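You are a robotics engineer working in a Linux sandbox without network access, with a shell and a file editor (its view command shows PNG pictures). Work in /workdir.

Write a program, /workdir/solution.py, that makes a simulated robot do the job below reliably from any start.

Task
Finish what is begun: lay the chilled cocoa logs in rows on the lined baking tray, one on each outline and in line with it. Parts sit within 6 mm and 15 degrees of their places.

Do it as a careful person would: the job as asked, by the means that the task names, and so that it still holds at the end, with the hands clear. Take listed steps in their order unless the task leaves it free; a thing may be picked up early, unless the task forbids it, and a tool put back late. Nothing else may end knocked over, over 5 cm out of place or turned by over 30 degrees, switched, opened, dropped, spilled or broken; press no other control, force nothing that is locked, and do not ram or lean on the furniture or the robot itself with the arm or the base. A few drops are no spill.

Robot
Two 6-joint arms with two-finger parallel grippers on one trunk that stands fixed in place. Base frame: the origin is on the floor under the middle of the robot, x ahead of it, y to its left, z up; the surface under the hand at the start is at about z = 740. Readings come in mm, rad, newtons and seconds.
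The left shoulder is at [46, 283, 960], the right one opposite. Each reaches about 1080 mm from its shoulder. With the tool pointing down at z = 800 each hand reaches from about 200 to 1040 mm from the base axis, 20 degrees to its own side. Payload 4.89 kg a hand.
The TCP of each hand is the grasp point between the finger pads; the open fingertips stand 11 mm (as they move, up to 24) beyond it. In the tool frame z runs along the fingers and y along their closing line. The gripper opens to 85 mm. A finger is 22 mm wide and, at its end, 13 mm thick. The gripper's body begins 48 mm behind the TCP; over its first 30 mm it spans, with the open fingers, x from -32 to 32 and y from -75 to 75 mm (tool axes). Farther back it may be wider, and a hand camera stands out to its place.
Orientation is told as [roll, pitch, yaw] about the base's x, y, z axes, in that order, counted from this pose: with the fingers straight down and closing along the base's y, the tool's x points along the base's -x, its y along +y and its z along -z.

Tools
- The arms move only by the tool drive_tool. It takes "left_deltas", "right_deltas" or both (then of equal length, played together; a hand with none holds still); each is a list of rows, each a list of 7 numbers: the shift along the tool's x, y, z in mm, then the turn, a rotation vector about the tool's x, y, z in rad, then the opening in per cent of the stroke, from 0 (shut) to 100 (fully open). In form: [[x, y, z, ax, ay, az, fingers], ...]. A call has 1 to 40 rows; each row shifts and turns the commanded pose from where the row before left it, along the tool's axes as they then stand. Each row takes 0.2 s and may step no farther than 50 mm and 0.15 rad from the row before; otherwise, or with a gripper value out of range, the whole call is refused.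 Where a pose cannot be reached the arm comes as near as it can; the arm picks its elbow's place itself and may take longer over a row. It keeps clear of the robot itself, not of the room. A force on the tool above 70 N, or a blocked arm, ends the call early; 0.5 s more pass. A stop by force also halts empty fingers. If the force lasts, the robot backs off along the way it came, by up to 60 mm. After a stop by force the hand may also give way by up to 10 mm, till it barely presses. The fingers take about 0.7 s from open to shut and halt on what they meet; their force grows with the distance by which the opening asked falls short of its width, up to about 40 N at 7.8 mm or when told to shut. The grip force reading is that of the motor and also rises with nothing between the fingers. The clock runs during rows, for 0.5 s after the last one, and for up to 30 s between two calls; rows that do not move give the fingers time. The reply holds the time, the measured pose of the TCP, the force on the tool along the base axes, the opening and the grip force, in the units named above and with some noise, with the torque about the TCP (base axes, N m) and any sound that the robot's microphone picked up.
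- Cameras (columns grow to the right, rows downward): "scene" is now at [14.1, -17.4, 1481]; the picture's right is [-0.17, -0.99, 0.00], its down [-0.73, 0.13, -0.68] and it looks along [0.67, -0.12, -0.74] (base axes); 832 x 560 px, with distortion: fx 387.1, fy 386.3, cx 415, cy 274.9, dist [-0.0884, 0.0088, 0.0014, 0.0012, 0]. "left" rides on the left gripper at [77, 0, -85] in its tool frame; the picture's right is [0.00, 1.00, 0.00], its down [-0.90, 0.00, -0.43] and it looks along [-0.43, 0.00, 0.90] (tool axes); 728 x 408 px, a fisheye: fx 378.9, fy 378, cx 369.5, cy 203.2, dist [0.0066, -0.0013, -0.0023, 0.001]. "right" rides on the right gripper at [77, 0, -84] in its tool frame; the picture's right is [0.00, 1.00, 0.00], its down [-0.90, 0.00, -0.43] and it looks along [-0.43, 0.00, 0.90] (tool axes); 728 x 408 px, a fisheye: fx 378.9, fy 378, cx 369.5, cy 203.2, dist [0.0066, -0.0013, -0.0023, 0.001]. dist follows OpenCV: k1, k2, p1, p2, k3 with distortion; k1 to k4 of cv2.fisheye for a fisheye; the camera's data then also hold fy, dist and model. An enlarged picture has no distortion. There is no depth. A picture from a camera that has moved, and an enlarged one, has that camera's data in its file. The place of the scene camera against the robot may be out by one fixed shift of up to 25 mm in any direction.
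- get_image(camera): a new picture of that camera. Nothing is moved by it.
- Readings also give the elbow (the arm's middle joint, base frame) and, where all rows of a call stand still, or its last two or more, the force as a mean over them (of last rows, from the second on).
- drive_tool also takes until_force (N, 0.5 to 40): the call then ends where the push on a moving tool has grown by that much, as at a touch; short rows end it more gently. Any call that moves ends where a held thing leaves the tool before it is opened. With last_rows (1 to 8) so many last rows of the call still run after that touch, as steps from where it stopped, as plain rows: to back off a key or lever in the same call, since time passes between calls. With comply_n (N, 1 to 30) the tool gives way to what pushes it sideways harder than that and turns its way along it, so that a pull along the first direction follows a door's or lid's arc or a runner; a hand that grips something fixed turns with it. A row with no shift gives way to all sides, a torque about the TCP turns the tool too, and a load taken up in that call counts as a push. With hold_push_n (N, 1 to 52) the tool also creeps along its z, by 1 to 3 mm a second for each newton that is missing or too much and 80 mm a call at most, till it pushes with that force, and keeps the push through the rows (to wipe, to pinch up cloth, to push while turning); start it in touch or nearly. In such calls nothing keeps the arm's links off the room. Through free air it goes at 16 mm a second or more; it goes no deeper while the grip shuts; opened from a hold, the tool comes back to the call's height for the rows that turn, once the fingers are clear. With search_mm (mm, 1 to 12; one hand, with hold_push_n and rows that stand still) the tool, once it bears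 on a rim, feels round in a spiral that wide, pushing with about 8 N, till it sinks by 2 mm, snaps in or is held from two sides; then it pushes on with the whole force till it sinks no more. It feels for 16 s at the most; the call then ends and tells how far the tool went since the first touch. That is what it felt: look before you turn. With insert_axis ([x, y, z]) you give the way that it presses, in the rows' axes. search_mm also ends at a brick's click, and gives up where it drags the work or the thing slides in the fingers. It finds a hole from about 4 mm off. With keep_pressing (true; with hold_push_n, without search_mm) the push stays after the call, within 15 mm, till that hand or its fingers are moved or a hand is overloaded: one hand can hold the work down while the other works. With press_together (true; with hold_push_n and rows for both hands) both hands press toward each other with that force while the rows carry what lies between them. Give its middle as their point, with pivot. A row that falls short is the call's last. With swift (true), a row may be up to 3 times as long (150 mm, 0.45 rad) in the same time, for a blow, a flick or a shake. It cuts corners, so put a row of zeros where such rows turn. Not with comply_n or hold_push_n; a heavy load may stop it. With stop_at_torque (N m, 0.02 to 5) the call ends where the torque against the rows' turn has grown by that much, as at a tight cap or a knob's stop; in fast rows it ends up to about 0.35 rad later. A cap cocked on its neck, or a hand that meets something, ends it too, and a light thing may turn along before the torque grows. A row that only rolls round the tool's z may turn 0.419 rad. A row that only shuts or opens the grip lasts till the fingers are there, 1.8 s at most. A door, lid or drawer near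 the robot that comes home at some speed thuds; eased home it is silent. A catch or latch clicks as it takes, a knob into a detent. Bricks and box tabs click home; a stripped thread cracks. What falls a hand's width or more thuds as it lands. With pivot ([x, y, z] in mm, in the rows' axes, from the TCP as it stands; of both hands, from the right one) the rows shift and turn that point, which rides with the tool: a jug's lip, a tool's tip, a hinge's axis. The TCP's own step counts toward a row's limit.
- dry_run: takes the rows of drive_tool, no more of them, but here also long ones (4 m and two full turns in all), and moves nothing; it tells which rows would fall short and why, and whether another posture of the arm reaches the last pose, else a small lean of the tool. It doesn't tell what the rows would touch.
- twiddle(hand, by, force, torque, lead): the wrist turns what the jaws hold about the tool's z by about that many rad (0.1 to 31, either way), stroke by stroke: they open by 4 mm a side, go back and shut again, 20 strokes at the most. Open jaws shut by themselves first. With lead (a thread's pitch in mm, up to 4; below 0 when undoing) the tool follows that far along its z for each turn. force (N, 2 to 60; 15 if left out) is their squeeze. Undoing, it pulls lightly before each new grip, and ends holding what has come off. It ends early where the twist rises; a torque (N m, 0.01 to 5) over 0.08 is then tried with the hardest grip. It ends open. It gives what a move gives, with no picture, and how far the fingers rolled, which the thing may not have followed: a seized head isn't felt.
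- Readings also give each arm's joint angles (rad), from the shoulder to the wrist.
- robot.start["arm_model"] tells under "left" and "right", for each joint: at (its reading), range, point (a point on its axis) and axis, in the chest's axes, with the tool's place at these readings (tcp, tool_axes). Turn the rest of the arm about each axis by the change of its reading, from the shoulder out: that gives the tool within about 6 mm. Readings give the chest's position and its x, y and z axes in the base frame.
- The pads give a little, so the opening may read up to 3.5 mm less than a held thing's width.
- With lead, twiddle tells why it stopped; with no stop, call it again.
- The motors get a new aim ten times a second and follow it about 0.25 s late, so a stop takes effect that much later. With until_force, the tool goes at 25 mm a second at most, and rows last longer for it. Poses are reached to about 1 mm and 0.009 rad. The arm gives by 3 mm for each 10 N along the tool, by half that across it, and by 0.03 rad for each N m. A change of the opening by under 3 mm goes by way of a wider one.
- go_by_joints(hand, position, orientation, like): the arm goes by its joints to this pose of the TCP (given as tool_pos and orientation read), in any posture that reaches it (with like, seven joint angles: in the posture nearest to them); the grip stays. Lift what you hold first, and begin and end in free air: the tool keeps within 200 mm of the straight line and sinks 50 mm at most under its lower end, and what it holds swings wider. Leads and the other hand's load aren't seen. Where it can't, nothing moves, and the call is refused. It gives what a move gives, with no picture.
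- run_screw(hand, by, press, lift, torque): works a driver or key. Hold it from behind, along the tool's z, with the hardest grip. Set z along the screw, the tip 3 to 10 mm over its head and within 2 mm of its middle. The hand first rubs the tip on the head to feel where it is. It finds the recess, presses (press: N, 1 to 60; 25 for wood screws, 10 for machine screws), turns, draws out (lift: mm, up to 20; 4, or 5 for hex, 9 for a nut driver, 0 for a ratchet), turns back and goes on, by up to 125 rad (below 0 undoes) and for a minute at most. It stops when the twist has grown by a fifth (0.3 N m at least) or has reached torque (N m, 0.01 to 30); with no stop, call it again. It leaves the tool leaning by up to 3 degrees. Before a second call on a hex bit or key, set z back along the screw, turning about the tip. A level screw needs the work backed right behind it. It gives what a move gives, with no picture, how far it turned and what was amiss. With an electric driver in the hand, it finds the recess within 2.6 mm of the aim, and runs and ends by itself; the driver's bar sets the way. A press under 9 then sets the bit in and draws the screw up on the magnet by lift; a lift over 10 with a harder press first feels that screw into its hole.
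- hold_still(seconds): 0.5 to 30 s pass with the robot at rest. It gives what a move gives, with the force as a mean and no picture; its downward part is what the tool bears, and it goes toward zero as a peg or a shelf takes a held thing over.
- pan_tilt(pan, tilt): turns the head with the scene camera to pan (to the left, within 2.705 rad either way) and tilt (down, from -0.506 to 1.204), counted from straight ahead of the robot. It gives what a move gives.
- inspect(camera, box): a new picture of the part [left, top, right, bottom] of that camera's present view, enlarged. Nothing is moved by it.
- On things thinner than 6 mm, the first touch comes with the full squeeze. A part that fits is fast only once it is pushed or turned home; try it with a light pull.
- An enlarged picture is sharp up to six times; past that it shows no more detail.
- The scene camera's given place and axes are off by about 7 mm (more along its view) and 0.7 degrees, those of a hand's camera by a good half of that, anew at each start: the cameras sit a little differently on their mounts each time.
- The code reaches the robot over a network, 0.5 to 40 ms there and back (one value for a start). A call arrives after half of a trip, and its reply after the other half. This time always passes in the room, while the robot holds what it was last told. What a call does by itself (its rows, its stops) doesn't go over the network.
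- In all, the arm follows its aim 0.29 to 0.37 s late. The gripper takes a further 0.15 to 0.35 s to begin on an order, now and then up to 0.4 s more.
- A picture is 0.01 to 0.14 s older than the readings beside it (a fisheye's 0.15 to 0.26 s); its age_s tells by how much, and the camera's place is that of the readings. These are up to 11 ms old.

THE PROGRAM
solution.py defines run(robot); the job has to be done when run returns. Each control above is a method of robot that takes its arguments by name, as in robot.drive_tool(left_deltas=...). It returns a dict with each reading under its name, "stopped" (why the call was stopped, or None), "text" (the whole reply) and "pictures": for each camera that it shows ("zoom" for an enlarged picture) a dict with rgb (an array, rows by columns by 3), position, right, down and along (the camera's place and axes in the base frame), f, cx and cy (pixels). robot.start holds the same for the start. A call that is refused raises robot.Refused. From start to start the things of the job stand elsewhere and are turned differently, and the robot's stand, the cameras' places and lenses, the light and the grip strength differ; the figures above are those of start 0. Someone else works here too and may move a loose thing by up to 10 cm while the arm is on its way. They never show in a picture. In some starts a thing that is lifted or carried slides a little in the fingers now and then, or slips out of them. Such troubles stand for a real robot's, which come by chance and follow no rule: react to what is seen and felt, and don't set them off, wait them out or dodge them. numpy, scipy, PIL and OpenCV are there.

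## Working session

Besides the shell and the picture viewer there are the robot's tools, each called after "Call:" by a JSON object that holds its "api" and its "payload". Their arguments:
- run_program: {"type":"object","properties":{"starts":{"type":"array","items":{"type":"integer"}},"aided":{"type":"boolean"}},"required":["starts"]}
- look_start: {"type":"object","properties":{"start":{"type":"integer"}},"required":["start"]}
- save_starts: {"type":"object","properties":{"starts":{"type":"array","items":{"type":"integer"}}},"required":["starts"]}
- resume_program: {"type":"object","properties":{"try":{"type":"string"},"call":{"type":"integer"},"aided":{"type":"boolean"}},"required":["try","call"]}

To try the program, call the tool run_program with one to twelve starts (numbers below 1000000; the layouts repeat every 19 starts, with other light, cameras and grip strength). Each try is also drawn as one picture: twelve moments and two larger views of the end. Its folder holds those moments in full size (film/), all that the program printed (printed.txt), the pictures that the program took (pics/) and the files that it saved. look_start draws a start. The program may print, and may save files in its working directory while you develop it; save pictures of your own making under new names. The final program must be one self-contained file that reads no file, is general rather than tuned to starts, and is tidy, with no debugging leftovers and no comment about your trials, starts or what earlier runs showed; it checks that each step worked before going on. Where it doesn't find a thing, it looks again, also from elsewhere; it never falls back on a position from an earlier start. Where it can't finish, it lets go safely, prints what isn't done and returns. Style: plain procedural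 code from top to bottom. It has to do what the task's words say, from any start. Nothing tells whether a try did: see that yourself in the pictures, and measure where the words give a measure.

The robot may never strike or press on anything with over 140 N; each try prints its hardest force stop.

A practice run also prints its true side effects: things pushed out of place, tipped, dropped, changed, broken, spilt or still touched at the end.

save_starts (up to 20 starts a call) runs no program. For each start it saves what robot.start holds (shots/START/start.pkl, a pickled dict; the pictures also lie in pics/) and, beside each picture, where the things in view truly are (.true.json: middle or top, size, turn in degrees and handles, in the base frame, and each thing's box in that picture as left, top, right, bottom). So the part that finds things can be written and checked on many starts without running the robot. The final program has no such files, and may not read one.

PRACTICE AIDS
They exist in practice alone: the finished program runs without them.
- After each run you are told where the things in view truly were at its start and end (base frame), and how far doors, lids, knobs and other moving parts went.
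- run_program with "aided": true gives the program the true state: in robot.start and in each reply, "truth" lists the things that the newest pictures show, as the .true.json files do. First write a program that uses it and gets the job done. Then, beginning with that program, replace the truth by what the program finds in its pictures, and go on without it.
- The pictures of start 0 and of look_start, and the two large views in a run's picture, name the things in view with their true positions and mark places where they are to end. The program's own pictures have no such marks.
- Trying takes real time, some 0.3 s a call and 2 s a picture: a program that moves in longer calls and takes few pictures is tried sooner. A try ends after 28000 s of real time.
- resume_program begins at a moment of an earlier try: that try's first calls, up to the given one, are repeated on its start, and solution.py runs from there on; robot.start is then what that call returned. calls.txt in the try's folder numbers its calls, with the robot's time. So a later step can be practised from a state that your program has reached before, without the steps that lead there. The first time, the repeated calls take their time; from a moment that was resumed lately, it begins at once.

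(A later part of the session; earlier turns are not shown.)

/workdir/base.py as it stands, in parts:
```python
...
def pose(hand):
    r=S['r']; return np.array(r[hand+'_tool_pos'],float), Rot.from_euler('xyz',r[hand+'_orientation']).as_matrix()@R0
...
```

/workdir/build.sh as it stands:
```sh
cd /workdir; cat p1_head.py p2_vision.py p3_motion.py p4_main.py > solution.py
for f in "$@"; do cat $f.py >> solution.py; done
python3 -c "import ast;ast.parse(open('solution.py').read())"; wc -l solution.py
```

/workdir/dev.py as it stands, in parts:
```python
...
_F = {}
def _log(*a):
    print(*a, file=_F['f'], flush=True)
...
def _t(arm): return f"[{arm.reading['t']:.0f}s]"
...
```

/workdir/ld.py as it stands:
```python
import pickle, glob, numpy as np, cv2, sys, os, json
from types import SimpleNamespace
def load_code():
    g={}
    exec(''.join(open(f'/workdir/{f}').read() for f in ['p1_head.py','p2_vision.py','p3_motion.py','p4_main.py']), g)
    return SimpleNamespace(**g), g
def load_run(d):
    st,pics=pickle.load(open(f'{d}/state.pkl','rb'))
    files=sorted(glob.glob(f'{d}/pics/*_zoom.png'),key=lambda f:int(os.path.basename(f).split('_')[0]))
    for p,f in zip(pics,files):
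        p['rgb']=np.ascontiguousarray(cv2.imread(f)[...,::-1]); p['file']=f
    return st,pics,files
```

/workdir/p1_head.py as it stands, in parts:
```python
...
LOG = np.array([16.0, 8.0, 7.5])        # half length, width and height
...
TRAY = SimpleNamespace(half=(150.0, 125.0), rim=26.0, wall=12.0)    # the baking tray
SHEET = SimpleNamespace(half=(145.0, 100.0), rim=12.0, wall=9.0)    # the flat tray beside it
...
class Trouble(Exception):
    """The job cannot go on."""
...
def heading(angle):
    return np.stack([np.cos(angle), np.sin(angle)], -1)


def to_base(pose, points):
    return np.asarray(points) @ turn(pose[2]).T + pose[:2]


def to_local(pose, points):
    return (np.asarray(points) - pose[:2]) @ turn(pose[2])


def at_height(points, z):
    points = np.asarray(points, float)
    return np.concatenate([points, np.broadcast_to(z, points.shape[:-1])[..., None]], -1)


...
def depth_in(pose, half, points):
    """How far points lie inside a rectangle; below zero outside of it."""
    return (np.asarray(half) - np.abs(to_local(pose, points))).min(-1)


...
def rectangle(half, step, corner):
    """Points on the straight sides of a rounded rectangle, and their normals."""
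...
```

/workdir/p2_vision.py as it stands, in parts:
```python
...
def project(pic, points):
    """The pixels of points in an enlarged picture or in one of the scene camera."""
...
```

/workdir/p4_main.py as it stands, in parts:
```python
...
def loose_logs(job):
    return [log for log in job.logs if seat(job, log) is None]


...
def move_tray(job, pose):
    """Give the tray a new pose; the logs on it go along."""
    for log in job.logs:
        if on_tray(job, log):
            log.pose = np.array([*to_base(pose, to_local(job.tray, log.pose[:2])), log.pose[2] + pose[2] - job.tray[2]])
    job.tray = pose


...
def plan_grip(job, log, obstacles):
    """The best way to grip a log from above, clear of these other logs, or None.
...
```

```bash
cd /workdir && cat p4_main.py
```

```text
# ---------------------------------------------------------------- what is known of the table

def level(job, points):
    """The height of the ground that a log would lie on at these points."""
    in_sheet = job.sheet is not None and depth_in(job.sheet, SHEET.half, points) > 0
    return job.table + FLOOR * (in_sheet | (depth_in(job.tray, TRAY.half, points) > 0))


def on_map(layer, points):
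    cells = np.round((points - MAP[0, 0]) / MAP_STEP).astype(int)
    return layer[np.clip(cells[..., 1], 0, len(MAP) - 1), np.clip(cells[..., 0], 0, len(MAP[0]) - 1)]


def heights(job, points, margin, logs):
    """The top of whatever stands within the margin of each point."""
    top = on_map(job.tall, points)
    for pose, kind in ((job.tray, TRAY), (job.sheet, SHEET)):
        if pose is not None:
            depth = depth_in(pose, kind.half, points)
            wall = FLOOR + (kind.rim - FLOOR) * np.clip((kind.wall + margin - depth) / (kind.wall - 5), 0, 1)
            top = np.maximum(top, np.where(depth > -margin, wall, 0))
    top = top + job.table
    for log in logs:
        x, y = np.moveaxis(np.abs(to_local(log.pose, points)), -1, 0)
        near = np.hypot(np.maximum(x - 10, 0), np.maximum(y - 2, 0)) < 6 + margin
        top = np.where(near, np.maximum(top, level(job, log.pose[:2]) + 2 * LOG[2]), top)
    return top


def hand_points(inner, outer):
    """The hand's underside as [ahead, sideways, above the fingertips], the fingers sweeping between two openings."""
    half = [[x, y, 0] for x in (-11, -4, 4, 11) for y in np.linspace(inner / 2, outer / 2 + 13, 5)]
    half += [[x, outer / 2 + y, z] for x in (-13, 0, 13) for y, z in ((18, 18), (35, 34))]
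    half += [[-15, 75, 50], [15, 75, 50], [-40, 30, 70], [40, 30, 70], [-100, 22, 85], [-60, 22, 85], [62, 25, 100]]
    return np.vstack([half, np.array(half) * [1, -1, 1]])


def lowest_tips(job, poses, hand, margin, logs):
    """For each flat pose of the hand, how low it may go."""
    points = hand @ hand_axes(job.arm, at_height(poses[:, :2], job.table), poses[:, 2]).transpose(0, 2, 1)
    near = [log for log in logs if np.linalg.norm(poses[:, :2] - log.pose[:2], axis=1).min() < 160]
    return (heights(job, poses[:, None, :2] + points[..., :2], margin, near) - points[..., 2]).max(1)


def overreach(job, points):
    """By how much these points are too near or too far for an upright hand to hover over them."""
    places = at_height(points, job.table + HOVER)
    return np.linalg.norm(within_reach(job.arm, places) - places, axis=-1)


def slot_pose(job, slot):
    return np.array([*to_base(job.tray, SLOTS[slot]), job.tray[2] + np.pi / 2])


def seat(job, log):
    """The outline on which this log lies well, or None."""
    off = np.linalg.norm(SLOTS - to_local(job.tray, log.pose[:2]), axis=1)
    askew = abs(axis_angle(log.pose[2] - job.tray[2] - np.pi / 2))
    limit = SEATED if log.sharp else ALLOWED
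    return int(off.argmin()) if off.min() < limit[0] and askew < limit[1] else None


def open_slots(job):
    """The outlines still to be filled, row by row as the instruction card has them."""
    filled = {seat(job, log) for log in job.logs}
    return [slot for slot in range(len(SLOTS)) if slot not in filled]


def loose_logs(job):
    return [log for log in job.logs if seat(job, log) is None]


def on_tray(job, log):
    return depth_in(job.tray, TRAY.half, log.pose[:2]) > 0


def next_slot(job):
    """The first open outline that has no stray log near it, or None."""
    strays = [log.pose[:2] for log in loose_logs(job) if on_tray(job, log)]
    return next((slot for slot in open_slots(job)
                 if all(np.linalg.norm(stray - slot_pose(job, slot)[:2]) > NEIGHBOURHOOD for stray in strays)), None)


def failures_at(job, log):
    return sum(np.linalg.norm(point - log.pose[:2]) < 15 for point in job.failures)


def travel(job, point, height, yaw, rest=0, hang=0.0):
    """Bring the hand to this height over a point, passing over everything. Tells whether it got there."""
    arm = job.arm
    path = np.linspace([*arm.place[:2], arm.yaw], [*point, yaw], 60)
    clear = lowest_tips(job, path, hand_points(0, max(arm.width, opening(arm))), 10, job.logs).max() + 18 + hang
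    z = job.table + height
    high = max(clear, z, arm.place[2])
    stops = [(within_reach(arm, at_height(arm.place[:2], high), 150), arm.yaw)] if high > arm.place[2] + 2 else []
    stops += [(within_reach(arm, at_height(point, high), 150), yaw)] if high > z + 2 else []
    return drive(arm, stops + [(at_height(point, z), yaw)], step=35.0 if arm.holding else 45.0, rest=rest)


def carry(job, grip, point, height, yaw, rest=0):
    """Carry a log to a point by a way that leads round the laid logs. Tells whether it got there."""
    arm = job.arm
    ring = to_base(job.tray, [[u, v] for u in np.linspace(-185, 185, 5) for v in (-160, -78, 160)])
    nodes = np.vstack([arm.place[:2], point, ring[overreach(job, ring) < 1]])
    lines = np.linspace(nodes[:, None], nodes, 30)
    over = np.zeros(lines.shape[:-1], bool)
    for log in job.logs:
        over |= on_tray(job, log) & (np.linalg.norm(lines - log.pose[:2], axis=-1) < 45)
    costs = np.linalg.norm(nodes[:, None] - nodes, axis=-1) * (1 + 10 * over.mean(0)) + 80
    following = dijkstra(costs, indices=1, return_predecessors=True)[1]
    node, hang = following[0], grip.tip + grip.droop
    while node != 1:
        if not travel(job, nodes[node], height, allowed_yaw(arm, nodes[node], yaw), hang=hang):
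            return False
        node = following[node]
    return travel(job, point, height, yaw, rest, hang)


# ---------------------------------------------------------------- looking

def take_picture(job):
    """A sharp picture of the middle of the hand camera's view; the arm has to be at rest."""
    arm = job.arm
    rows, cols = arm.robot.start["pictures"][arm.hand]["rgb"].shape[:2]
    box = [(cols - rows) // 2, 0, (cols + rows) // 2, rows]
    pic = arm.robot.inspect(camera=arm.hand, box=box)["pictures"]["zoom"]
    return remounted(dict(pic, tool=(*tool_pose(arm), opening(arm), arm.holding)), job.mount)


def aim_camera(job, point, height, yaw):
    """Hold the hand upright at this height, with the point in the camera's view clear of the fingers."""
    if not job.arm.holding:
        job.arm.width = STROKE
    place = at_height(point + heading(yaw) * (CAMERA_BACK - 0.27 * (height + CAMERA_UP)), job.table + height)
    travel(job, within_reach(job.arm, place)[:2], height, yaw, rest=2)


def view(job, point, height, yaw):
    aim_camera(job, point, height, yaw)
    return take_picture(job)


def square_yaw(job, point):
    """The yaw along one of the tray's sides that is easiest for the wrist."""
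    middle = middle_yaw(job.arm, point)
    return middle + axis_angle(2 * (job.tray[2] - middle)) / 2


def note_table(job, pic):
    """Add a picture to the map of the table top and its edge. Gives the part that was seen well."""
    bright, _, blue, seen = flatten(pic, MAP, job.table)
    slant = np.linalg.norm(MAP - pic["position"][:2], axis=-1) / (pic["position"][2] - job.table)
    fresh = seen & (slant < np.where(job.known, 0.8, 1.5))
    job.blue[fresh] = (np.abs(blue - job.tint[1]) < 0.17)[fresh]
    job.known |= fresh
    _, labels, stats, _ = cv2.connectedComponentsWithStats(opened(job.blue, 3))
    area = stats[:, cv2.CC_STAT_AREA] * (np.arange(len(stats)) > 0)
    if area.max() == 0:
        raise Trouble("the table top was not recognised")
    job.top = (area >= 0.25 * area.max())[labels]
    hull = cv2.fillConvexPoly(np.zeros(job.top.shape, np.uint8), cv2.convexHull(cv2.findNonZero(job.top.astype(np.uint8))), 1)
    job.inside = (cv2.distanceTransform(hull, cv2.DIST_L2, 3) - cv2.distanceTransform(1 - hull, cv2.DIST_L2, 3)) * MAP_STEP
    return cv2.erode((seen & (slant < 0.8)).astype(np.uint8), disc(21)) > 0


def note_tall_things(job):
    """Whatever else is large and on the table, like the instruction card, counts as a steep hill."""
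    other = job.known & ~job.top & (job.inside > 0) & (depth_in(job.tray, TRAY.half, MAP) < -10)
    if job.sheet is not None:
        other &= depth_in(job.sheet, SHEET.half, MAP) < -10
    depth = cv2.distanceTransform(opened(other, 25) | (job.inside <= 0) | ~job.known, cv2.DIST_L2, 3) * MAP_STEP
    job.tall = np.minimum(2.5 * depth, 300) * opened(other, 25)


def on_table(job, point):
    """Whether this point is on the table or a tray, and not on the card, the wall or the floor."""
    if level(job, point) > job.table:
        return True
    ring = point + 28 * heading(np.linspace(0, 2 * np.pi, 16, endpoint=False))
    around = on_map(job.top, ring) | (level(job, ring) > job.table)
    return around.mean() > 0.3 and on_map(job.inside, point) > 3 and on_map(job.tall, point) < 30


def note_logs(job, pic):
    """Bring the list of logs up to date with a picture."""
    eye = pic["position"]
    above = eye[2] - job.table

    def slant(pose):
        z = level(job, pose[:2]) + LOG[2]
        points, normals = silhouette(pic, pose, z)
        whole = sight(pic, at_height(points + 2 * normals, z))[1].all()
        return np.linalg.norm(pose[:2] - eye[:2]) / above if whole else np.inf

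    centre = unproject(pic, np.array([[pic["cx"], pic["cy"] - 0.16 * pic["f"]]]), job.table)[0]
    found = [SimpleNamespace(pose=pose, sharp=slant(pose) < 0.62)
             for pose in find_logs(pic, centre, 0.85 * above, job.tint, lambda point: level(job, point))
             if slant(pose) < 0.95 and on_table(job, pose[:2])]
    kept = []
    for old in job.logs:
        gaps = [np.linalg.norm(new.pose[:2] - old.pose[:2]) for new in found]
        if gaps and min(gaps) < 13:
            k = int(np.argmin(gaps))
            if old.sharp and not found[k].sharp and gaps[k] < 4:
                found[k].pose, found[k].sharp = old.pose, True
        elif slant(old.pose) > 0.7:
            kept.append(old)
    job.logs = kept + found


def search_tray(job, pic, centre):
    """Find the liner anywhere near this point in a picture. Gives its pose and level, or None."""
    z = job.table + FLOOR
    for angles in (job.tray[2] + np.radians(np.arange(-12, 13, 1.5)), job.tray[2] + np.radians(np.arange(-90, 90, 1.5))):
        pose, found_z, share = fit_liner(pic, search_liner(pic, centre, z, job.tint, angles), z, job.z_spread)
        if share > 0.45:
            return pose, found_z
    return None


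def move_tray(job, pose):
    """Give the tray a new pose; the logs on it go along."""
    for log in job.logs:
        if on_tray(job, log):
            log.pose = np.array([*to_base(pose, to_local(job.tray, log.pose[:2])), log.pose[2] + pose[2] - job.tray[2]])
    job.tray = pose


def follow_tray(job, pic):
    """Measure the tray in a picture taken over it. Tells whether it is still there; if not, looks for it."""
    pose, _, share = fit_liner(pic, job.tray, job.table + FLOOR)
    if share > 0.35 and np.linalg.norm(pose[:2] - job.tray[:2]) < 5:
        move_tray(job, pose)
        return True
    for height, extra in ((0.7 * SURVEY, 0), (SURVEY, np.pi / 2), (SURVEY, -np.pi / 2)):
        pic = view(job, job.tray[:2], height, square_yaw(job, job.tray[:2]) + extra)
        found = search_tray(job, pic, job.tray[:2])
        if found:
            move_tray(job, found[0])
            note_table(job, pic)
            note_tall_things(job)
            note_logs(job, pic)
            return False
    raise Trouble("the baking tray is not where it was")


def look_here(job):
    """Take a picture from where the hand is. Tells whether both trays still stand where they stood."""
    pic = take_picture(job)
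    here = job.arm.place[:2]
    if depth_in(job.tray, TRAY.half, here) > 0:
        if not follow_tray(job, pic):
            return False
    elif job.sheet is not None and depth_in(job.sheet, SHEET.half, here) > -50 and not job.arm.holding:
        pose, share = fit_sheet([pic], job.sheet, job.table + SHEET.rim - 1.5)
        if share < 0.3:
            survey(job)
            return False
        job.sheet = pose
    note_logs(job, pic)
    return True


def next_viewpoint(job, searched):
    """The point of the table around which the most is still to be looked at, or None."""
    wanted = ~searched & np.where(job.known, (job.inside > 0) & (job.tall == 0), job.inside > -200)
    gain = cv2.blur(wanted.astype(np.float32), (int(320 / MAP_STEP),) * 2, borderType=cv2.BORDER_CONSTANT)
    gain *= (job.inside > 70) & (np.linalg.norm(MAP - job.arm.base[:2], axis=-1) < ARM + 50)
    return MAP[np.unravel_index(gain.argmax(), gain.shape)] if gain.max() > 0.02 else None


def survey(job, extra_yaw=0.0):
    """Look over the table, from the tray outward, until a log is known for every open outline."""
    job.logs = [log for log in job.logs if seat(job, log) is not None]
    job.sheet, point = None, job.tray[:2]
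    searched, pics = np.zeros_like(job.known), []
    while point is not None and len(pics) < 10:
        pic = view(job, point, SURVEY, square_yaw(job, point) + extra_yaw)
        if not pics and not follow_tray(job, pic):
            continue
        pics.append(pic)
        searched |= note_table(job, pic) | (np.linalg.norm(MAP - point, axis=-1) < 100)
        had_sheet = job.sheet is not None
        if not had_sheet:
            job.sheet = search_sheet(job.top, job.known & (depth_in(job.tray, TRAY.half, MAP) < -8))
        if job.sheet is not None:
            pose, share = fit_sheet(pics, job.sheet, job.table + SHEET.rim - 1.5)
            job.sheet = pose if share > 0.5 else None
        note_tall_things(job)
        for each in pics if job.sheet is not None and not had_sheet else [pic]:
            note_logs(job, each)
        if len(job.logs) >= len(SLOTS) and job.sheet is not None:
            return
        point = next_viewpoint(job, searched)


# ---------------------------------------------------------------- getting ready

def find_tray_from_head(robot, pic=None):
    """The rough pose of the baking tray, from this scene picture or from new ones."""
    tray = None if pic is None else rough_tray(pic)
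    for pan in (0.0, -0.5, 0.5):
        if tray is None:
            robot.pan_tilt(pan=pan, tilt=0.9)
            tray = rough_tray(robot.get_image(camera="scene")["pictures"]["scene"])
    if tray is None:
        raise Trouble("the baking tray was not found")
    return tray


def calibration_views(job):
    """Three pictures of the liner, with the hand turned differently in each. None if one doesn't show it."""
    yaw = square_yaw(job, job.tray[:2])
    views = []
    for height, extra, shift in ((300, 0, 0), (186, -np.pi / 2, -40), (186, np.pi / 2, -40)):
        pic = view(job, job.tray[:2] + heading(yaw + extra) * shift, height, yaw + extra)
        if views:
            pose, z, share = fit_liner(pic, *views[0][1:], job.z_spread)
            found = (pose, z) if share > 0.55 else search_tray(job, pic, job.tray[:2])
        else:
            job.tint = table_tint(pic, job.tray[:2], job.table)
            found = search_tray(job, pic, job.tray[:2])
        if found is None:
            return None
        views.append((pic, *found))
        if len(views) == 1:
            job.tray = found[0]
    return views


def feel_liner(job):
    """The true level of the liner, by touching it with the fingertips on a free outline."""
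    arm = job.arm
    spots = to_base(job.tray, SLOTS[[8, 9, 10, 11, 12, 15, 16, 17, 18, 19, 22, 23, 24, 25, 26]])
    room = [min([np.linalg.norm(log.pose[:2] - spot) for log in job.logs], default=99) for spot in spots]
    if max(room) < 34:
        return None
    spot = spots[int(np.argmax(room))]
    arm.width = 2 * LOG[1]
    travel(job, spot, CARRY, yaws_along(arm, spot, job.tray[2] + np.pi / 2)[0])
    touched = lower(arm, job.table + FLOOR - 15)
    z = measured(arm)[2]
    rise(arm, job.table + CARRY)
    return z if touched else None


def close_views(job):
    """Pictures of different parts of the liner from the working height."""
    yaw = square_yaw(job, job.tray[:2])
    views = []
    for point, extra in (((-70, 30), np.pi / 2), ((70, -30), np.pi / 2), ((0, -30), -np.pi / 2)):
        pic = view(job, to_base(job.tray, point), HOVER, yaw + extra)
        pose, z, share = fit_liner(pic, job.tray, job.table + FLOOR)
        if share > 0.4:
            views.append((pic, pose, z))
    return views


def calibrate(job):
    """Measure how the hand camera really sits, where the tray is and how high the table is."""
    for _ in range(3):
        views = calibration_views(job)
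        if views:
            mount, tray, z, error = fit_mount(views, job.table + FLOOR, 5)
            if error < 0.3 and np.linalg.norm(mount[:3]) < 22:
                break
        else:
            park(job.arm)
            job.tray = find_tray_from_head(job.arm.robot)
    else:
        raise Trouble("the outlines on the liner could not be measured")
    job.mount, job.tray, job.table, job.z_spread = mount, tray, z - FLOOR, 0.5
    views = [(remounted(pic, mount), tray, z) for pic, _, _ in views]
    note_table(job, views[0][0])
    note_logs(job, views[0][0])
    views += close_views(job)
    felt = feel_liner(job)
    mount, tray, z, _ = fit_mount(views, *((z, 5) if felt is None else (felt, 0.01)))
    job.mount, job.table = job.mount + mount, z - FLOOR
    move_tray(job, tray)
    laid = [slot for slot in range(len(SLOTS)) if slot not in open_slots(job)]
    if laid and np.mean(laid) > len(SLOTS) / 2:     # count the rows from the end that was begun
        job.tray[2] += np.pi


# ---------------------------------------------------------------- picking up and laying down

def plan_grip(job, log, obstacles):
    """The best way to grip a log from above, clear of these other logs, or None.

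    A firm grip lies low and upright across the log. Any other one only serves to bring the log into the open.
    """
    ground = level(job, log.pose[:2])
    others = [other for other in obstacles if other is not log]
    troubles = [yaw for point, yaw in job.troubles if np.linalg.norm(point - log.pose[:2]) < 15]
    best = None
    for skew in np.radians(np.arange(-80, 91, 10)):
        lengthwise = abs(skew) > np.radians(45)
        width = 2 * np.linalg.norm(LOG[:2] * [np.sin(skew), np.cos(skew)], 1.5)
        limit = 8 if abs(skew) < np.radians(35) else min(9.5 - 8 * np.cos(skew), 6)
        for yaw in yaws_along(job.arm, log.pose[:2], log.pose[2] + skew):
            pitch, roll, _ = hand_axes(job.arm, at_height(log.pose[:2], ground), yaw)[2]
            shifts = [shift for shift in range(-8, 9, 2) if abs(shift - 6 * pitch) <= limit]
            poses = np.array([[*(log.pose[:2] + heading(yaw) * shift), yaw] for shift in shifts])
            awkward = ((1.5 + 6 * np.sin(2 * skew) ** 2 if lengthwise else 3 * np.sin(2 * skew) ** 2) + 3 * pitch ** 2
                       + 0.1 * abs(yaw - job.arm.yaw) + sum(8 for tried in troubles if abs(yaw - tried) < 0.4))
            for play, margin, tightness in ((5, 4, 0), (4, 2.5, 1), (3, 1.5, 2.5), (2.2, 0.7, 6)):
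                if best is not None and awkward + tightness > best.cost:
                    break
                tips = lowest_tips(job, poses, hand_points(width, width + 2 * play), margin, others) - ground
                for shift, pose, tip in zip(shifts, poses, np.maximum(tips + 0.8, 2.0)):
                    hold = tip + abs(roll) * width / 2 - pitch * shift      # where the higher pad's edge meets the log
                    firm = abs(skew) < np.radians(25) and np.hypot(pitch, roll) < 0.06 and hold < 5
                    cost = (awkward + tightness + ((shift - 10 * pitch) / 7) ** 2 + (0 if firm else 4)
                            + max(hold - 4, 0) * (width / 28) ** 2)
                    if hold <= HIGHEST_GRIP and (best is None or cost < best.cost):
                        best = SimpleNamespace(log=log, cost=cost, point=pose[:2], yaw=yaw, shift=shift, width=width,
                                               play=play, tip=tip, ground=ground, firm=firm, droop=LOG[0] * abs(pitch))
    return best


def reachable_grip(job, log, obstacles):
    for _ in range(6):
        grip = plan_grip(job, log, obstacles)
        if grip is None or reachable(job.arm, at_height(grip.point, grip.ground + grip.tip), grip.yaw):
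            return grip
        job.troubles.append((log.pose[:2], grip.yaw))
    return None


def choose_log(job):
    """Strays on the baking tray go first, then the logs nearest to the next outline; those that failed go last."""
    slot = next_slot(job)
    goal = job.tray[:2] if slot is None else slot_pose(job, slot)[:2]

    def rank(log):
        return 1000 * failures_at(job, log) + np.linalg.norm(log.pose[:2] - goal) - 1500 * on_tray(job, log)
    logs = [log for log in loose_logs(job) if failures_at(job, log) < 6 and (slot is not None or on_tray(job, log))]
    return min(logs, key=rank, default=None)


def look_closely(job, log):
    """Look at a loose log from close by. Gives it as it is seen now, or None."""
    arm, point = job.arm, log.pose[:2]
    if overreach(job, point) > 25:
        aim_camera(job, point, 0.6 * SURVEY, yaws_along(arm, point, middle_yaw(arm, point) + np.pi / 2)[0])
    else:
        grip = reachable_grip(job, log, job.logs)
        yaw = grip.yaw if grip else yaws_along(arm, point, log.pose[2])[0]
        arm.width = 60.0
        travel(job, point + heading(yaw) * 10, HOVER, yaw, rest=2)
    if not look_here(job):
        return None
    near = [new for new in loose_logs(job) if new is not log and np.linalg.norm(new.pose[:2] - point) < 20]
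    return min(near, key=lambda new: np.linalg.norm(new.pose[:2] - point), default=None)


def choose_grip(job, log):
    """The grip for a log. If it is hemmed in, the grip for a neighbour that is in the way, or None."""
    grip = reachable_grip(job, log, job.logs)
    if grip is None and (failures_at(job, log) > 0 or not on_tray(job, log)):
        others = [(np.linalg.norm(other.pose[:2] - log.pose[:2]), other) for other in job.logs if other is not log]
        for distance, other in sorted(others, key=lambda pair: pair[0]):
            if grip is None and distance < NEIGHBOURHOOD and failures_at(job, other) < 2:
                grip = reachable_grip(job, other, job.logs)
    return grip or reachable_grip(job, log, [])     # it may lie on top of the others


def pick_up(job, grip):
    """Grip a log and lift it. Tells whether it is held."""
    arm, log = job.arm, grip.log
    above = at_height(grip.point, grip.ground + 29)
    arm.width = grip.width + 2 * grip.play
    if travel(job, grip.point, CARRY, grip.yaw) and drive(arm, [(above, grip.yaw)], step=15):
        settle_on(arm, above)
        touched = lower(arm, grip.ground + grip.tip)
        tip = measured(arm)[2] - grip.ground
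        if tip < 2 * LOG[2] + 3:
            grip.tip = max(grip.tip, tip + 0.7) if touched else grip.tip
            settle_on(arm, at_height(grip.point, grip.ground + grip.tip))
            grip.tip = measured(arm)[2] - grip.ground
            if squeeze(arm, grip.width):
                grip.firm &= grip.tip < 6 and abs(opening(arm) - 2 * LOG[1]) < 1.8
                rise(arm, job.table + CARRY if grip.firm else arm.place[2] + 20)
                arm.holding = has_log(arm)
            else:
                set_fingers(arm, grip.width + 2 * grip.play)
    if arm.holding:
        job.logs = [other for other in job.logs if other is not log]
    else:
        log.sharp = False
        job.troubles += [(log.pose[:2], grip.yaw + extra) for extra in (-np.pi, 0, np.pi)]
    return arm.holding


def look_from_above(job, expected):
    """Lift the empty hand and see what lies under it; from higher up too, if fewer logs are known than expected."""
    arm = job.arm
    rise(arm, job.table + HOVER, rest=2)
    if look_here(job) and len(job.logs) < expected:
        aim_camera(job, arm.place[:2], 0.7 * SURVEY, square_yaw(job, arm.place[:2]))
        look_here(job)


def free_spot(job):
    """The nearest place on the supply tray or the table with room all round it."""
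    points = grid(job.arm.place[:2], (300, 300), 10.0).reshape(-1, 2)
    room = np.minimum(on_map(job.inside, points) - 15, -depth_in(job.tray, TRAY.half, points))
    if job.sheet is not None:
        depth = depth_in(job.sheet, SHEET.half, points)
        room = np.minimum(room, np.maximum(-depth, depth - SHEET.wall))
    for log in job.logs:
        room = np.minimum(room, np.linalg.norm(points - log.pose[:2], axis=1) - LOG[0])
    for angle in np.arange(0, 2 * np.pi, np.pi / 4):
        room[on_map(job.tall, points + 80 * heading(angle)) > 0] = 0
    room[~on_map(job.known, points) | (overreach(job, points) > 0.1)] = 0
    return points[np.argmax(20 * np.minimum(room, 42) - np.linalg.norm(points - job.arm.place[:2], axis=1))]


def set_down(job, grip, point, yaw):
    """Lower the held log until it touches, and let go. Tells whether the hand is empty afterwards."""
    arm = job.arm
    point = point + heading(yaw) * grip.shift
    z = level(job, point) + grip.tip
    above = at_height(point, z + grip.droop + 22)
    if carry(job, grip, point, above[2] - job.table, yaw):
        settle_on(arm, above)
        lower(arm, level(job, point) + min(grip.tip, HIGHEST_GRIP) - 6)
        place = measured(arm)
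        if has_log(arm) and place[2] < z + grip.droop + 10:
            settle_on(arm, at_height(point, place[2]))
            let_go(arm)
            return True
    if not has_log(arm):
        arm.holding = False
        return True
    rise(arm, job.table + CARRY)
    return False


def put_aside(job, grip):
    """Lay the held log in the open, where it can be gripped anew."""
    arm = job.arm
    for _ in range(3):
        spot = free_spot(job)
        if set_down(job, grip, spot, allowed_yaw(arm, spot, arm.yaw)):
            return
        job.logs.append(SimpleNamespace(pose=np.array([*spot, 0.0]), sharp=False))
    raise Trouble("there was no free place to put a log down")


def lay_on_outline(job, grip):
    """Carry the held log to the next outline, see that the tray is still there, and lay it down.

    Tells whether the hand is empty afterwards.
    """
    arm = job.arm
    for _ in range(4):
        slot = next_slot(job)
        if slot is None:
            return False
        target = slot_pose(job, slot)
        yaw = next((yaw for yaw in yaws_along(arm, target[:2], target[2])
                    if reachable(arm, at_height(target[:2], job.table + FLOOR), yaw)), None)
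        if yaw is None:
            return False
        steady = carry(job, grip, target[:2], CARRY, yaw, rest=2) and has_log(arm) and look_here(job)
        if not has_log(arm):
            arm.holding = False
            return True
        if steady and slot == next_slot(job):
            target = slot_pose(job, slot)
            return set_down(job, grip, target[:2], yaw + axis_angle(target[2] - yaw))
    return False


# ---------------------------------------------------------------- the job

def move_log(job, log):
    """Bring a loose log one step on: onto an outline, into the open, or rid of a neighbour in the way."""
    seen = look_closely(job, log)
    grip = seen and choose_grip(job, seen)
    if grip is None:
        job.failures.append(log.pose[:2])
        return
    expected = len(job.logs)
    if not pick_up(job, grip):
        job.failures.append(grip.log.pose[:2])
    elif not (grip.firm and seat(job, grip.log) is None and lay_on_outline(job, grip)):
        put_aside(job, grip)
    look_from_above(job, expected)


def tray_is_full(job):
    """Look at the whole tray and tell whether every outline has its log."""
    pic = view(job, job.tray[:2], 0.7 * SURVEY, square_yaw(job, job.tray[:2]))
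    if not follow_tray(job, pic):
        return False
    note_logs(job, pic)
    return not open_slots(job)


def fill_tray(job):
    survey(job)
    searches = 0
    for _ in range(80):
        if not open_slots(job) and tray_is_full(job):
            return
        still_open, log = len(open_slots(job)), choose_log(job)
        if log is not None:
            move_log(job, log)
        elif still_open and searches == 3:
            raise Trouble("no more logs were found that could be picked up")
        elif still_open:
            survey(job, (0.0, np.pi / 2, -np.pi / 2)[searches])
            searches += 1
        if len(open_slots(job)) < still_open:
            searches = 0
    raise Trouble("too many attempts went wrong")


def withdraw(job):
    """Leave the hand empty and well above the table."""
    arm = job.arm
    if arm.holding and has_log(arm):
        lower(arm, job.table - 2)
        let_go(arm)
    rise(arm, job.table + HOVER)
    drive(arm, [(within_reach(arm, at_height(arm.place[:2], job.table + SURVEY)), arm.yaw)])


def run(robot):
    job = None
    try:
        tray = find_tray_from_head(robot, robot.start["pictures"]["scene"])
        hand, idle = ("left", "right") if tray[1] > 300 else ("right", "left")
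        park(new_arm(robot, idle))
        blank = np.zeros(MAP.shape[:2], bool)
        job = SimpleNamespace(arm=new_arm(robot, hand), mount=np.zeros(6), tint=None, table=TABLE_GUESS, z_spread=10.0,
                              tray=tray, sheet=None, logs=[], troubles=[], failures=[],
                              known=blank.copy(), blue=blank.copy(), top=blank, inside=blank * 0.0, tall=blank * 0.0)
        calibrate(job)
        fill_tray(job)
        print("Done: every outline has its log.")
    except (Trouble, robot.Refused) as reason:
        print(f"Not done: {reason}.")
        if job is not None:
            print("Outlines without a log (row, place):", [(slot // 7 + 1, slot % 7 + 1) for slot in open_slots(job)])
    if job is not None:
        withdraw(job)
```

```bash
cd /workdir && cat runs/016_start61/log.txt | cut -c1-220; ls runs/016_start61 runs/016_start61/film; cat runs/016_start61/printed.txt | head -60; cat show.py
```

```text
  low liner share 0.5 pic 2
  low liner share 0.35 pic 3
[37s]   touch (empty) above goal by 16.5
[38s] calibrated [ 3.  -1.5 -1.7] [0.26, 0.16, 0.28] [586.   26.3] 315.0 table 740.2
[57s] survey pic 9 logs 28 open 12 sheet [290.3  10.6] [(236, -168), (-5, -164), (215, 196), (129, 190), (402, -149), (439, -103), (427, 12), (463, 65), (302, -78), (369, 29), (308, -10), (337, 195)]
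[74s] pick [  -4.3 -164.1] pic 10 cost 0.0 shift 0 w 16 play 5 tip 2.2 firm True yaw -0.24  held 15.9 13.7
[87s]     -> slot 16 off [0.6 0.3] -1.1deg pic 12 logs 28 open 11
[102s] pick [127.9 190.9] pic 13 cost 0.0 shift 0 w 16 play 5 tip 1.8 firm True yaw 2.22  held 15.9 13.5
[110s]   ## DROP near [  0. -26.]
[111s]     -> slot 16 off [0.6 1. ] -1.1deg pic 14 logs 28 open 11
[124s] pick [ 42.5 -39. ] pic 15 cost 0.0 shift 0 w 16 play 5 tip 1.4 firm True yaw 0.84  held 16.0 14.1
[134s]     -> slot 17 off [ 0.8 -0.1] -1.1deg pic 17 logs 28 open 10
[149s] pick [ 236.1 -167.6] pic 18 cost 0.0 shift 0 w 16 play 5 tip 2.0 firm True yaw 1.84  held 16.1 13.4
[161s]     -> slot 18 off [0.7 1.7] -0.0deg pic 20 logs 28 open 9
[175s] pick [302.  -77.6] pic 21 cost 0.0 shift 0 w 16 play 5 tip 1.6 firm True yaw -0.20  held 15.8 13.7
[189s]     -> slot 19 off [ 0.8 -1.4] 0.0deg pic 23 logs 28 open 8
[204s] pick [307.8 -10.1] pic 24 cost 0.0 shift 0 w 16 play 5 tip 2.4 firm True yaw 1.77  held 16.2 13.4
[207s]   ## DROP near [108. -26.]
[209s]     -> slot 19 off [ 1.  -1.6] -1.0deg pic 25 logs 28 open 8
[211s]   hemmed in [124.3 -84.3] no grip
[213s]   hemmed in [124.2 -83.6] no grip
[228s] pick [215.2 195.9] pic 28 cost 0.0 shift 0 w 16 play 5 tip 1.5 firm True yaw -0.04  held 15.9 13.2
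[243s]     -> slot 20 off [ 1.5 -2.1] 0.0deg pic 30 logs 28 open 7
[258s] pick [369.5  29.2] pic 31 cost 5.6 shift 0 w 16 play 5 tip 8.4 firm False yaw 1.53  held 13.5 6.6
[264s]   put aside at [333.6  16.2]
[266s]     -> seen pic 32 logs 28 open 7
[279s] pick [333.5  17.9] pic 33 cost 0.0 shift 0 w 16 play 5 tip 1.4 firm True yaw 1.53  held 16.1 13.6
[293s]     -> slot 21 off [0.8 1.4] 0.0deg pic 35 logs 28 open 6
[308s] pick [ 401.8 -149.4] pic 36 cost 0.1 shift -2 w 16 play 5 tip 1.5 firm True yaw 0.88  held 15.9 14.0
[311s]   ## DROP near [  92.5 -160. ]
[315s]     -> slot 27 off [16.4 -6.7] -2.2deg pic 38 logs 28 open 6
[334s] pick [ 179.2 -126.1] pic 39 cost 5.6 shift -2 w 32 play 5 tip 1.7 firm False yaw -0.59  held 31.9 13.3
[336s]   ## DROP near [244.6 -81.7]
[336s]   put aside at [245.3 -84.8]
[338s]     -> seen pic 40 logs 28 open 6
[351s] pick [ 224.8 -100.4] pic 41 cost 1.9 shift -6 w 16 play 4 tip 4.1 firm True yaw 0.92  held 15.0 11.2
[365s]     -> slot 22 off [ 0.9 -1. ] -2.2deg pic 43 logs 28 open 5
[383s] pick [337.2 195.4] pic 44 cost 4.3 shift 2 w 16 play 5 tip 3.1 firm False yaw 1.10  held 16.2 13.1
[391s]   put aside at [323.8 104.8]
[394s]     -> seen pic 45 logs 28 open 5
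[405s] pick [327.3 104.6] pic 46 cost 0.0 shift 0 w 16 play 5 tip 2.8 firm True yaw 1.12  held 16.0 13.3
[420s]     -> slot 23 off [0.2 1.2] -0.0deg pic 48 logs 28 open 4
[435s] pick [426.5  11.8] pic 49 cost 0.0 shift 0 w 16 play 5 tip 2.0 firm True yaw 0.79  held 16.0 13.7
[451s]     -> slot 24 off [ 0.8 -0.4] -2.2deg pic 51 logs 28 open 3
[466s] pick [ 439.3 -103.6] pic 52 cost 0.0 shift 0 w 16 play 5 tip 2.1 firm True yaw 2.14  held 15.7 14.1
[478s]     -> slot 25 off [-0.   1.8] -0.0deg pic 54 logs 28 open 2
[493s] pick [463.5  65.2] pic 55 cost 0.0 shift 0 w 16 play 5 tip 3.1 firm True yaw 0.79  held 15.8 13.4
[507s]     -> slot 26 off [ 0.1 -1.8] -1.2deg pic 57 logs 28 open 1
[512s]   hemmed in [125.  -84.2] no grip
[516s]   hemmed in [124.2 -84. ] no grip
[519s]   hemmed in [124.6 -84. ] no grip
[522s]   hemmed in [124.6 -84.1] no grip
  sheet share 1.0 moved [-2.6  1.2] pic 62
[527s] survey pic 62 logs 28 open 1 sheet [289.1  10.2] [(124, -84)]
[535s] survey pic 63 logs 28 open 1 sheet [291.2  10.8] [(124, -84)]
[546s] survey pic 64 logs 28 open 1 sheet [289.8  10.2] [(125, -85)]
END [551s] open [27] logs 28 worst 18.2 2.2 real 736 pics 64
runs/016_start61:
calls.txt
film
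film.png
log.txt
pics
printed.txt
solution.py
state.pkl

runs/016_start61/film:
00_0s.png
01_29s.png
02_63s.png
03_87s.png
04_111s.png
05_140s.png
06_189s.png
07_238s.png
08_297s.png
09_369s.png
10_455s.png
11_551s.png
Not done: no more logs were found that could be picked up.
Outlines without a log (row, place): [(4, 7)]
import sys; sys.path.insert(0,'/workdir')
from ld import *; from mont import mont
S,g=load_code()
# usage: show.py cols cell run:k,k,k ...
ims=[]
for a in sys.argv[3:]:
  d,ks=a.split(':'); st,pics,files=load_run('/workdir/runs/'+d); job=SimpleNamespace(**st)
  for k in map(int,ks.split(',')):
    p=pics[k-1]; eye=p['position']; above=eye[2]-job.table
    c=S.unproject(p,np.array([[p['cx'],p['cy']-.16*p['f']]]),job.table)[0]
    im=p['rgb'].copy()
    for l in S.find_logs(p,c,0.85*above,job.tint,lambda q:S.level(job,q)):
        z=S.level(job,l[:2])+7.5
        pts,_=S.silhouette(p,l,z); px=S.project(p,S.at_height(pts,z))
        cv2.polylines(im,[np.int32(px*8)],True,(0,255,0),1,cv2.LINE_AA,3)
    for u,v in S.project(p,S.at_height(S.to_base(job.tray,S.LINES),job.table+3.8)): cv2.circle(im,(int(u*8),int(v*8)),8,(0,255,255),-1,cv2.LINE_AA,3)
    cv2.putText(im,f'{d[-3:]}:{k}',(5,590),0,1,(255,255,0),2)
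    ims.append(im[:600])
mont(ims,int(sys.argv[1]),'/tmp/a.png',int(sys.argv[2]))
```

```bash
cd /workdir && cat ld.py && python3 show.py 2 600 016_start61:26,58,62,25
```

```text
import pickle, glob, numpy as np, cv2, sys, os, json
from types import SimpleNamespace
def load_code():
    g={}
    exec(''.join(open(f'/workdir/{f}').read() for f in ['p1_head.py','p2_vision.py','p3_motion.py','p4_main.py']), g)
    return SimpleNamespace(**g), g
def load_run(d):
    st,pics=pickle.load(open(f'{d}/state.pkl','rb'))
    files=sorted(glob.glob(f'{d}/pics/*_zoom.png'),key=lambda f:int(os.path.basename(f).split('_')[0]))
    for p,f in zip(pics,files):
        p['rgb']=np.ascontiguousarray(cv2.imread(f)[...,::-1]); p['file']=f
    return st,pics,files
```

View /tmp/a.png

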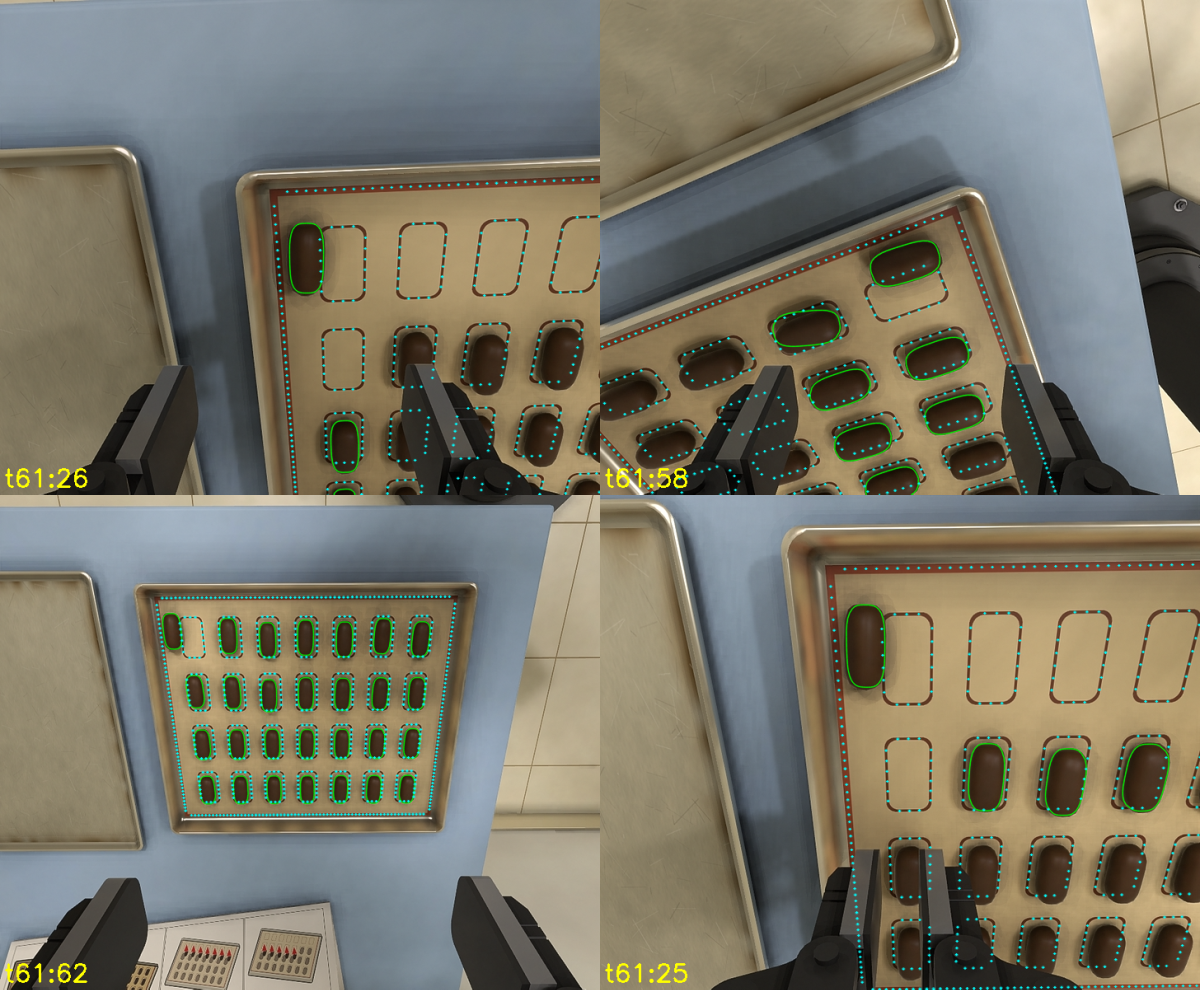

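```bash
cd /workdir && cat > t11.py <<'EOF'
from ld import *
import time
S,g=load_code()
st,pics,files=load_run('runs/016_start61'); job=SimpleNamespace(**st)
job.tall=job.tall.astype(float); job.inside=job.inside.astype(float)
job.arm=SimpleNamespace(base=np.array([60,-420,960.]),side=-1,yaw=0.0)
import pickle
s=pickle.load(open(glob.glob('shots/*/start.pkl')[0],'rb')); job.arm.base=np.add(s['arm_model']['right']['point'][0],s['chest position'])
job.troubles=[]
loose=S.loose_logs(job)[0]
gr=S.plan_grip(job,loose,job.logs); print(gr and {k:v for k,v in vars(gr).items() if k!='log'})
rng=np.random.default_rng(0); bad=[]; n=0
t=time.time()
while n<300:
    p=np.array([rng.uniform(60,140),rng.uniform(-116,-50)]); a=rng.uniform(0,np.pi)
    ext=np.array([10*abs(np.cos(a))+7,10*abs(np.sin(a))+7])
    if (np.abs(p)+ext>[140,115]).any(): continue
    n+=1
    l=SimpleNamespace(pose=np.array([*S.to_base(job.tray,p),a+job.tray[2]]),sharp=True)
    if S.plan_grip(job,l,[]) is None: bad.append((*p.round(),round(np.degrees(a))))
print(len(bad),time.time()-t); print(sorted([tuple(map(int,b)) for b in bad]))
EOF
python3 t11.py
python3 - <<'EOF'
import sys; sys.path.insert(0,'/workdir')
from ld import *
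S,g=load_code()
st,pics,files=load_run('/workdir/runs/016_start61'); job=SimpleNamespace(**st)
p=pics[24]
im=p['rgb'].copy()
print(S.to_local(job.tray,p['position'][:2]),p['position'][2]-job.table)
for d,z,c in ((12,3.8,(255,0,0)),(9,3.8,(0,255,0)),(5,26,(0,0,255)),(0,26,(255,255,0))):
    pts,_=S.rectangle((150-d,125-d),3,0)
    for u,v in S.project(p,S.at_height(S.to_base(job.tray,pts),job.table+z)): cv2.circle(im,(int(u*8),int(v*8)),6,c,-1,cv2.LINE_AA,3)
cv2.imwrite('/tmp/a.png',cv2.resize(im[0:350,200:600],None,fx=2.5,fy=2.5,interpolation=cv2.INTER_CUBIC)[...,::-1])
EOF
```

```text
None
17 15.137918949127197
[(110, -99, 38), (111, -98, 7), (112, -100, 168), (116, -94, 32), (117, -102, 167), (117, -90, 90), (120, -103, 15), (120, -87, 106), (121, -94, 154), (123, -97, 10), (123, -91, 19), (127, -97, 94), (127, -95, 112), (127, -91, 59), (127, -88, 71), (127, -85, 100), (129, -95, 91)]
[ 107.09333915 -106.54149814] 194.5570939531408
```

View /tmp/a.png

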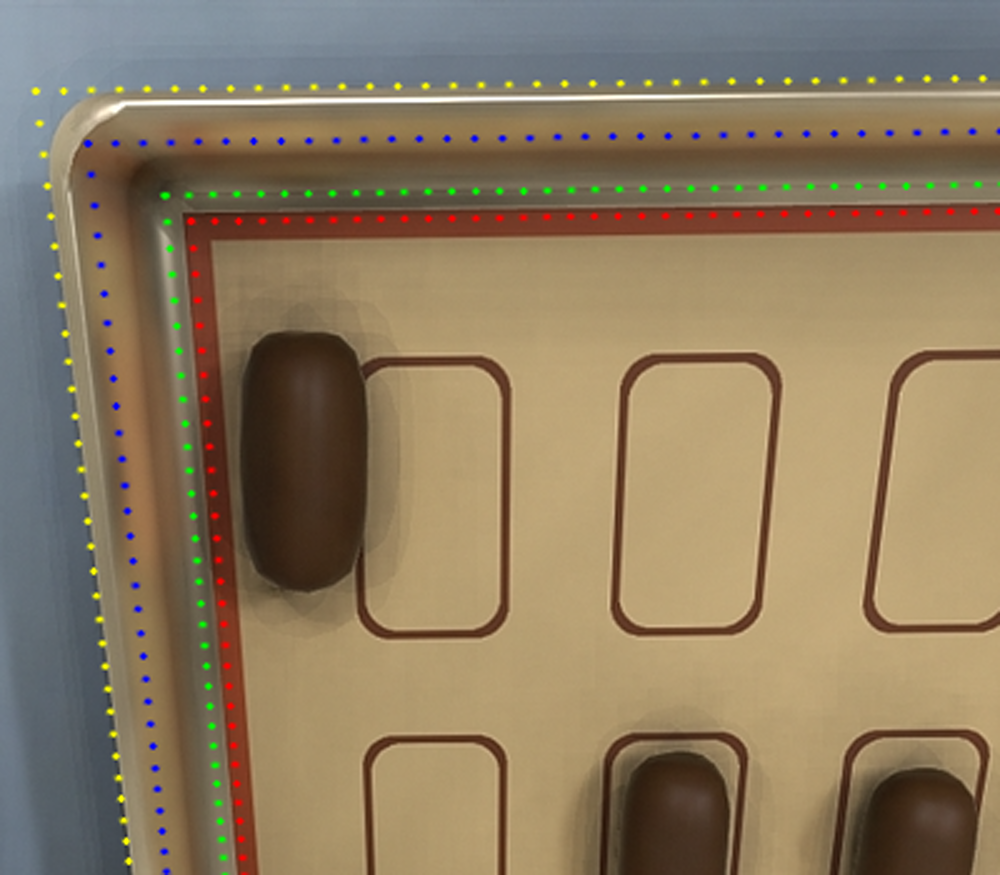

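```bash
cd /workdir && sed -i 's/(3, 1.5, 2.5), (2.2, 0.7, 6)):/(3, 1.5, 2.5), (2.2, 0.7, 6), (2.0, -2.5, 14)):/' p4_main.py && python3 t11.py
cat > moved.py <<'EOF'

# dev hook: falsify what the program believes, as if things had been moved while the arm was on its way
_move0 = move_log
def move_log(job, log):
    rng = _F.setdefault('rng', np.random.default_rng(int(abs(job.arm.robot.start['right_tool_pos'][0]) * 10 + job.arm.robot.start['pictures']['scene']['rgb'].sum()) % 99991))
    n = _F['k'] = _F.get('k', 0) + 1
    if job.arm.reading['t'] > 1150: raise Trouble('dev time cap')
    d = heading(rng.uniform(0, 2 * np.pi)) * rng.uniform(15, 100); a = rng.uniform(-0.3, 0.3)
    if n in (2, 9):
        move_tray(job, job.tray + [*d, a]); _log(_t(job.arm), '  ## TRAY belief moved', d, round(a, 2))
    if n == 4 and job.sheet is not None:
        new = job.sheet + [*d, a]
        for l in job.logs:
            if depth_in(job.sheet, SHEET.half, l.pose[:2]) > 0:
                l.pose = np.array([*to_base(new, to_local(job.sheet, l.pose[:2])), l.pose[2] + a])
        job.sheet = new; _log(_t(job.arm), '  ## SHEET belief moved', d, round(a, 2))
    if n in (6, 12):
        log.pose = log.pose + [*d, a]; _log(_t(job.arm), '  ## LOG belief moved', d)
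    return _move0(job, log)
EOF
sh build.sh dev moved
```

```text
{'cost': np.float64(19.582379540694134), 'point': array([ 614.36713981, -121.70920151]), 'yaw': np.float64(-0.8237954069413238), 'shift': 0, 'width': np.float64(31.999999999999996), 'play': 2.0, 'tip': np.float64(2.330555126346712), 'ground': np.float64(744.0002205766526), 'firm': np.False_, 'droop': np.float64(0.0)}
8 17.788416624069214
[(117, -102, 167), (120, -103, 15), (123, -97, 10), (127, -97, 94), (127, -95, 112), (127, -91, 59), (127, -88, 71), (129, -95, 91)]
1306 solution.py
```

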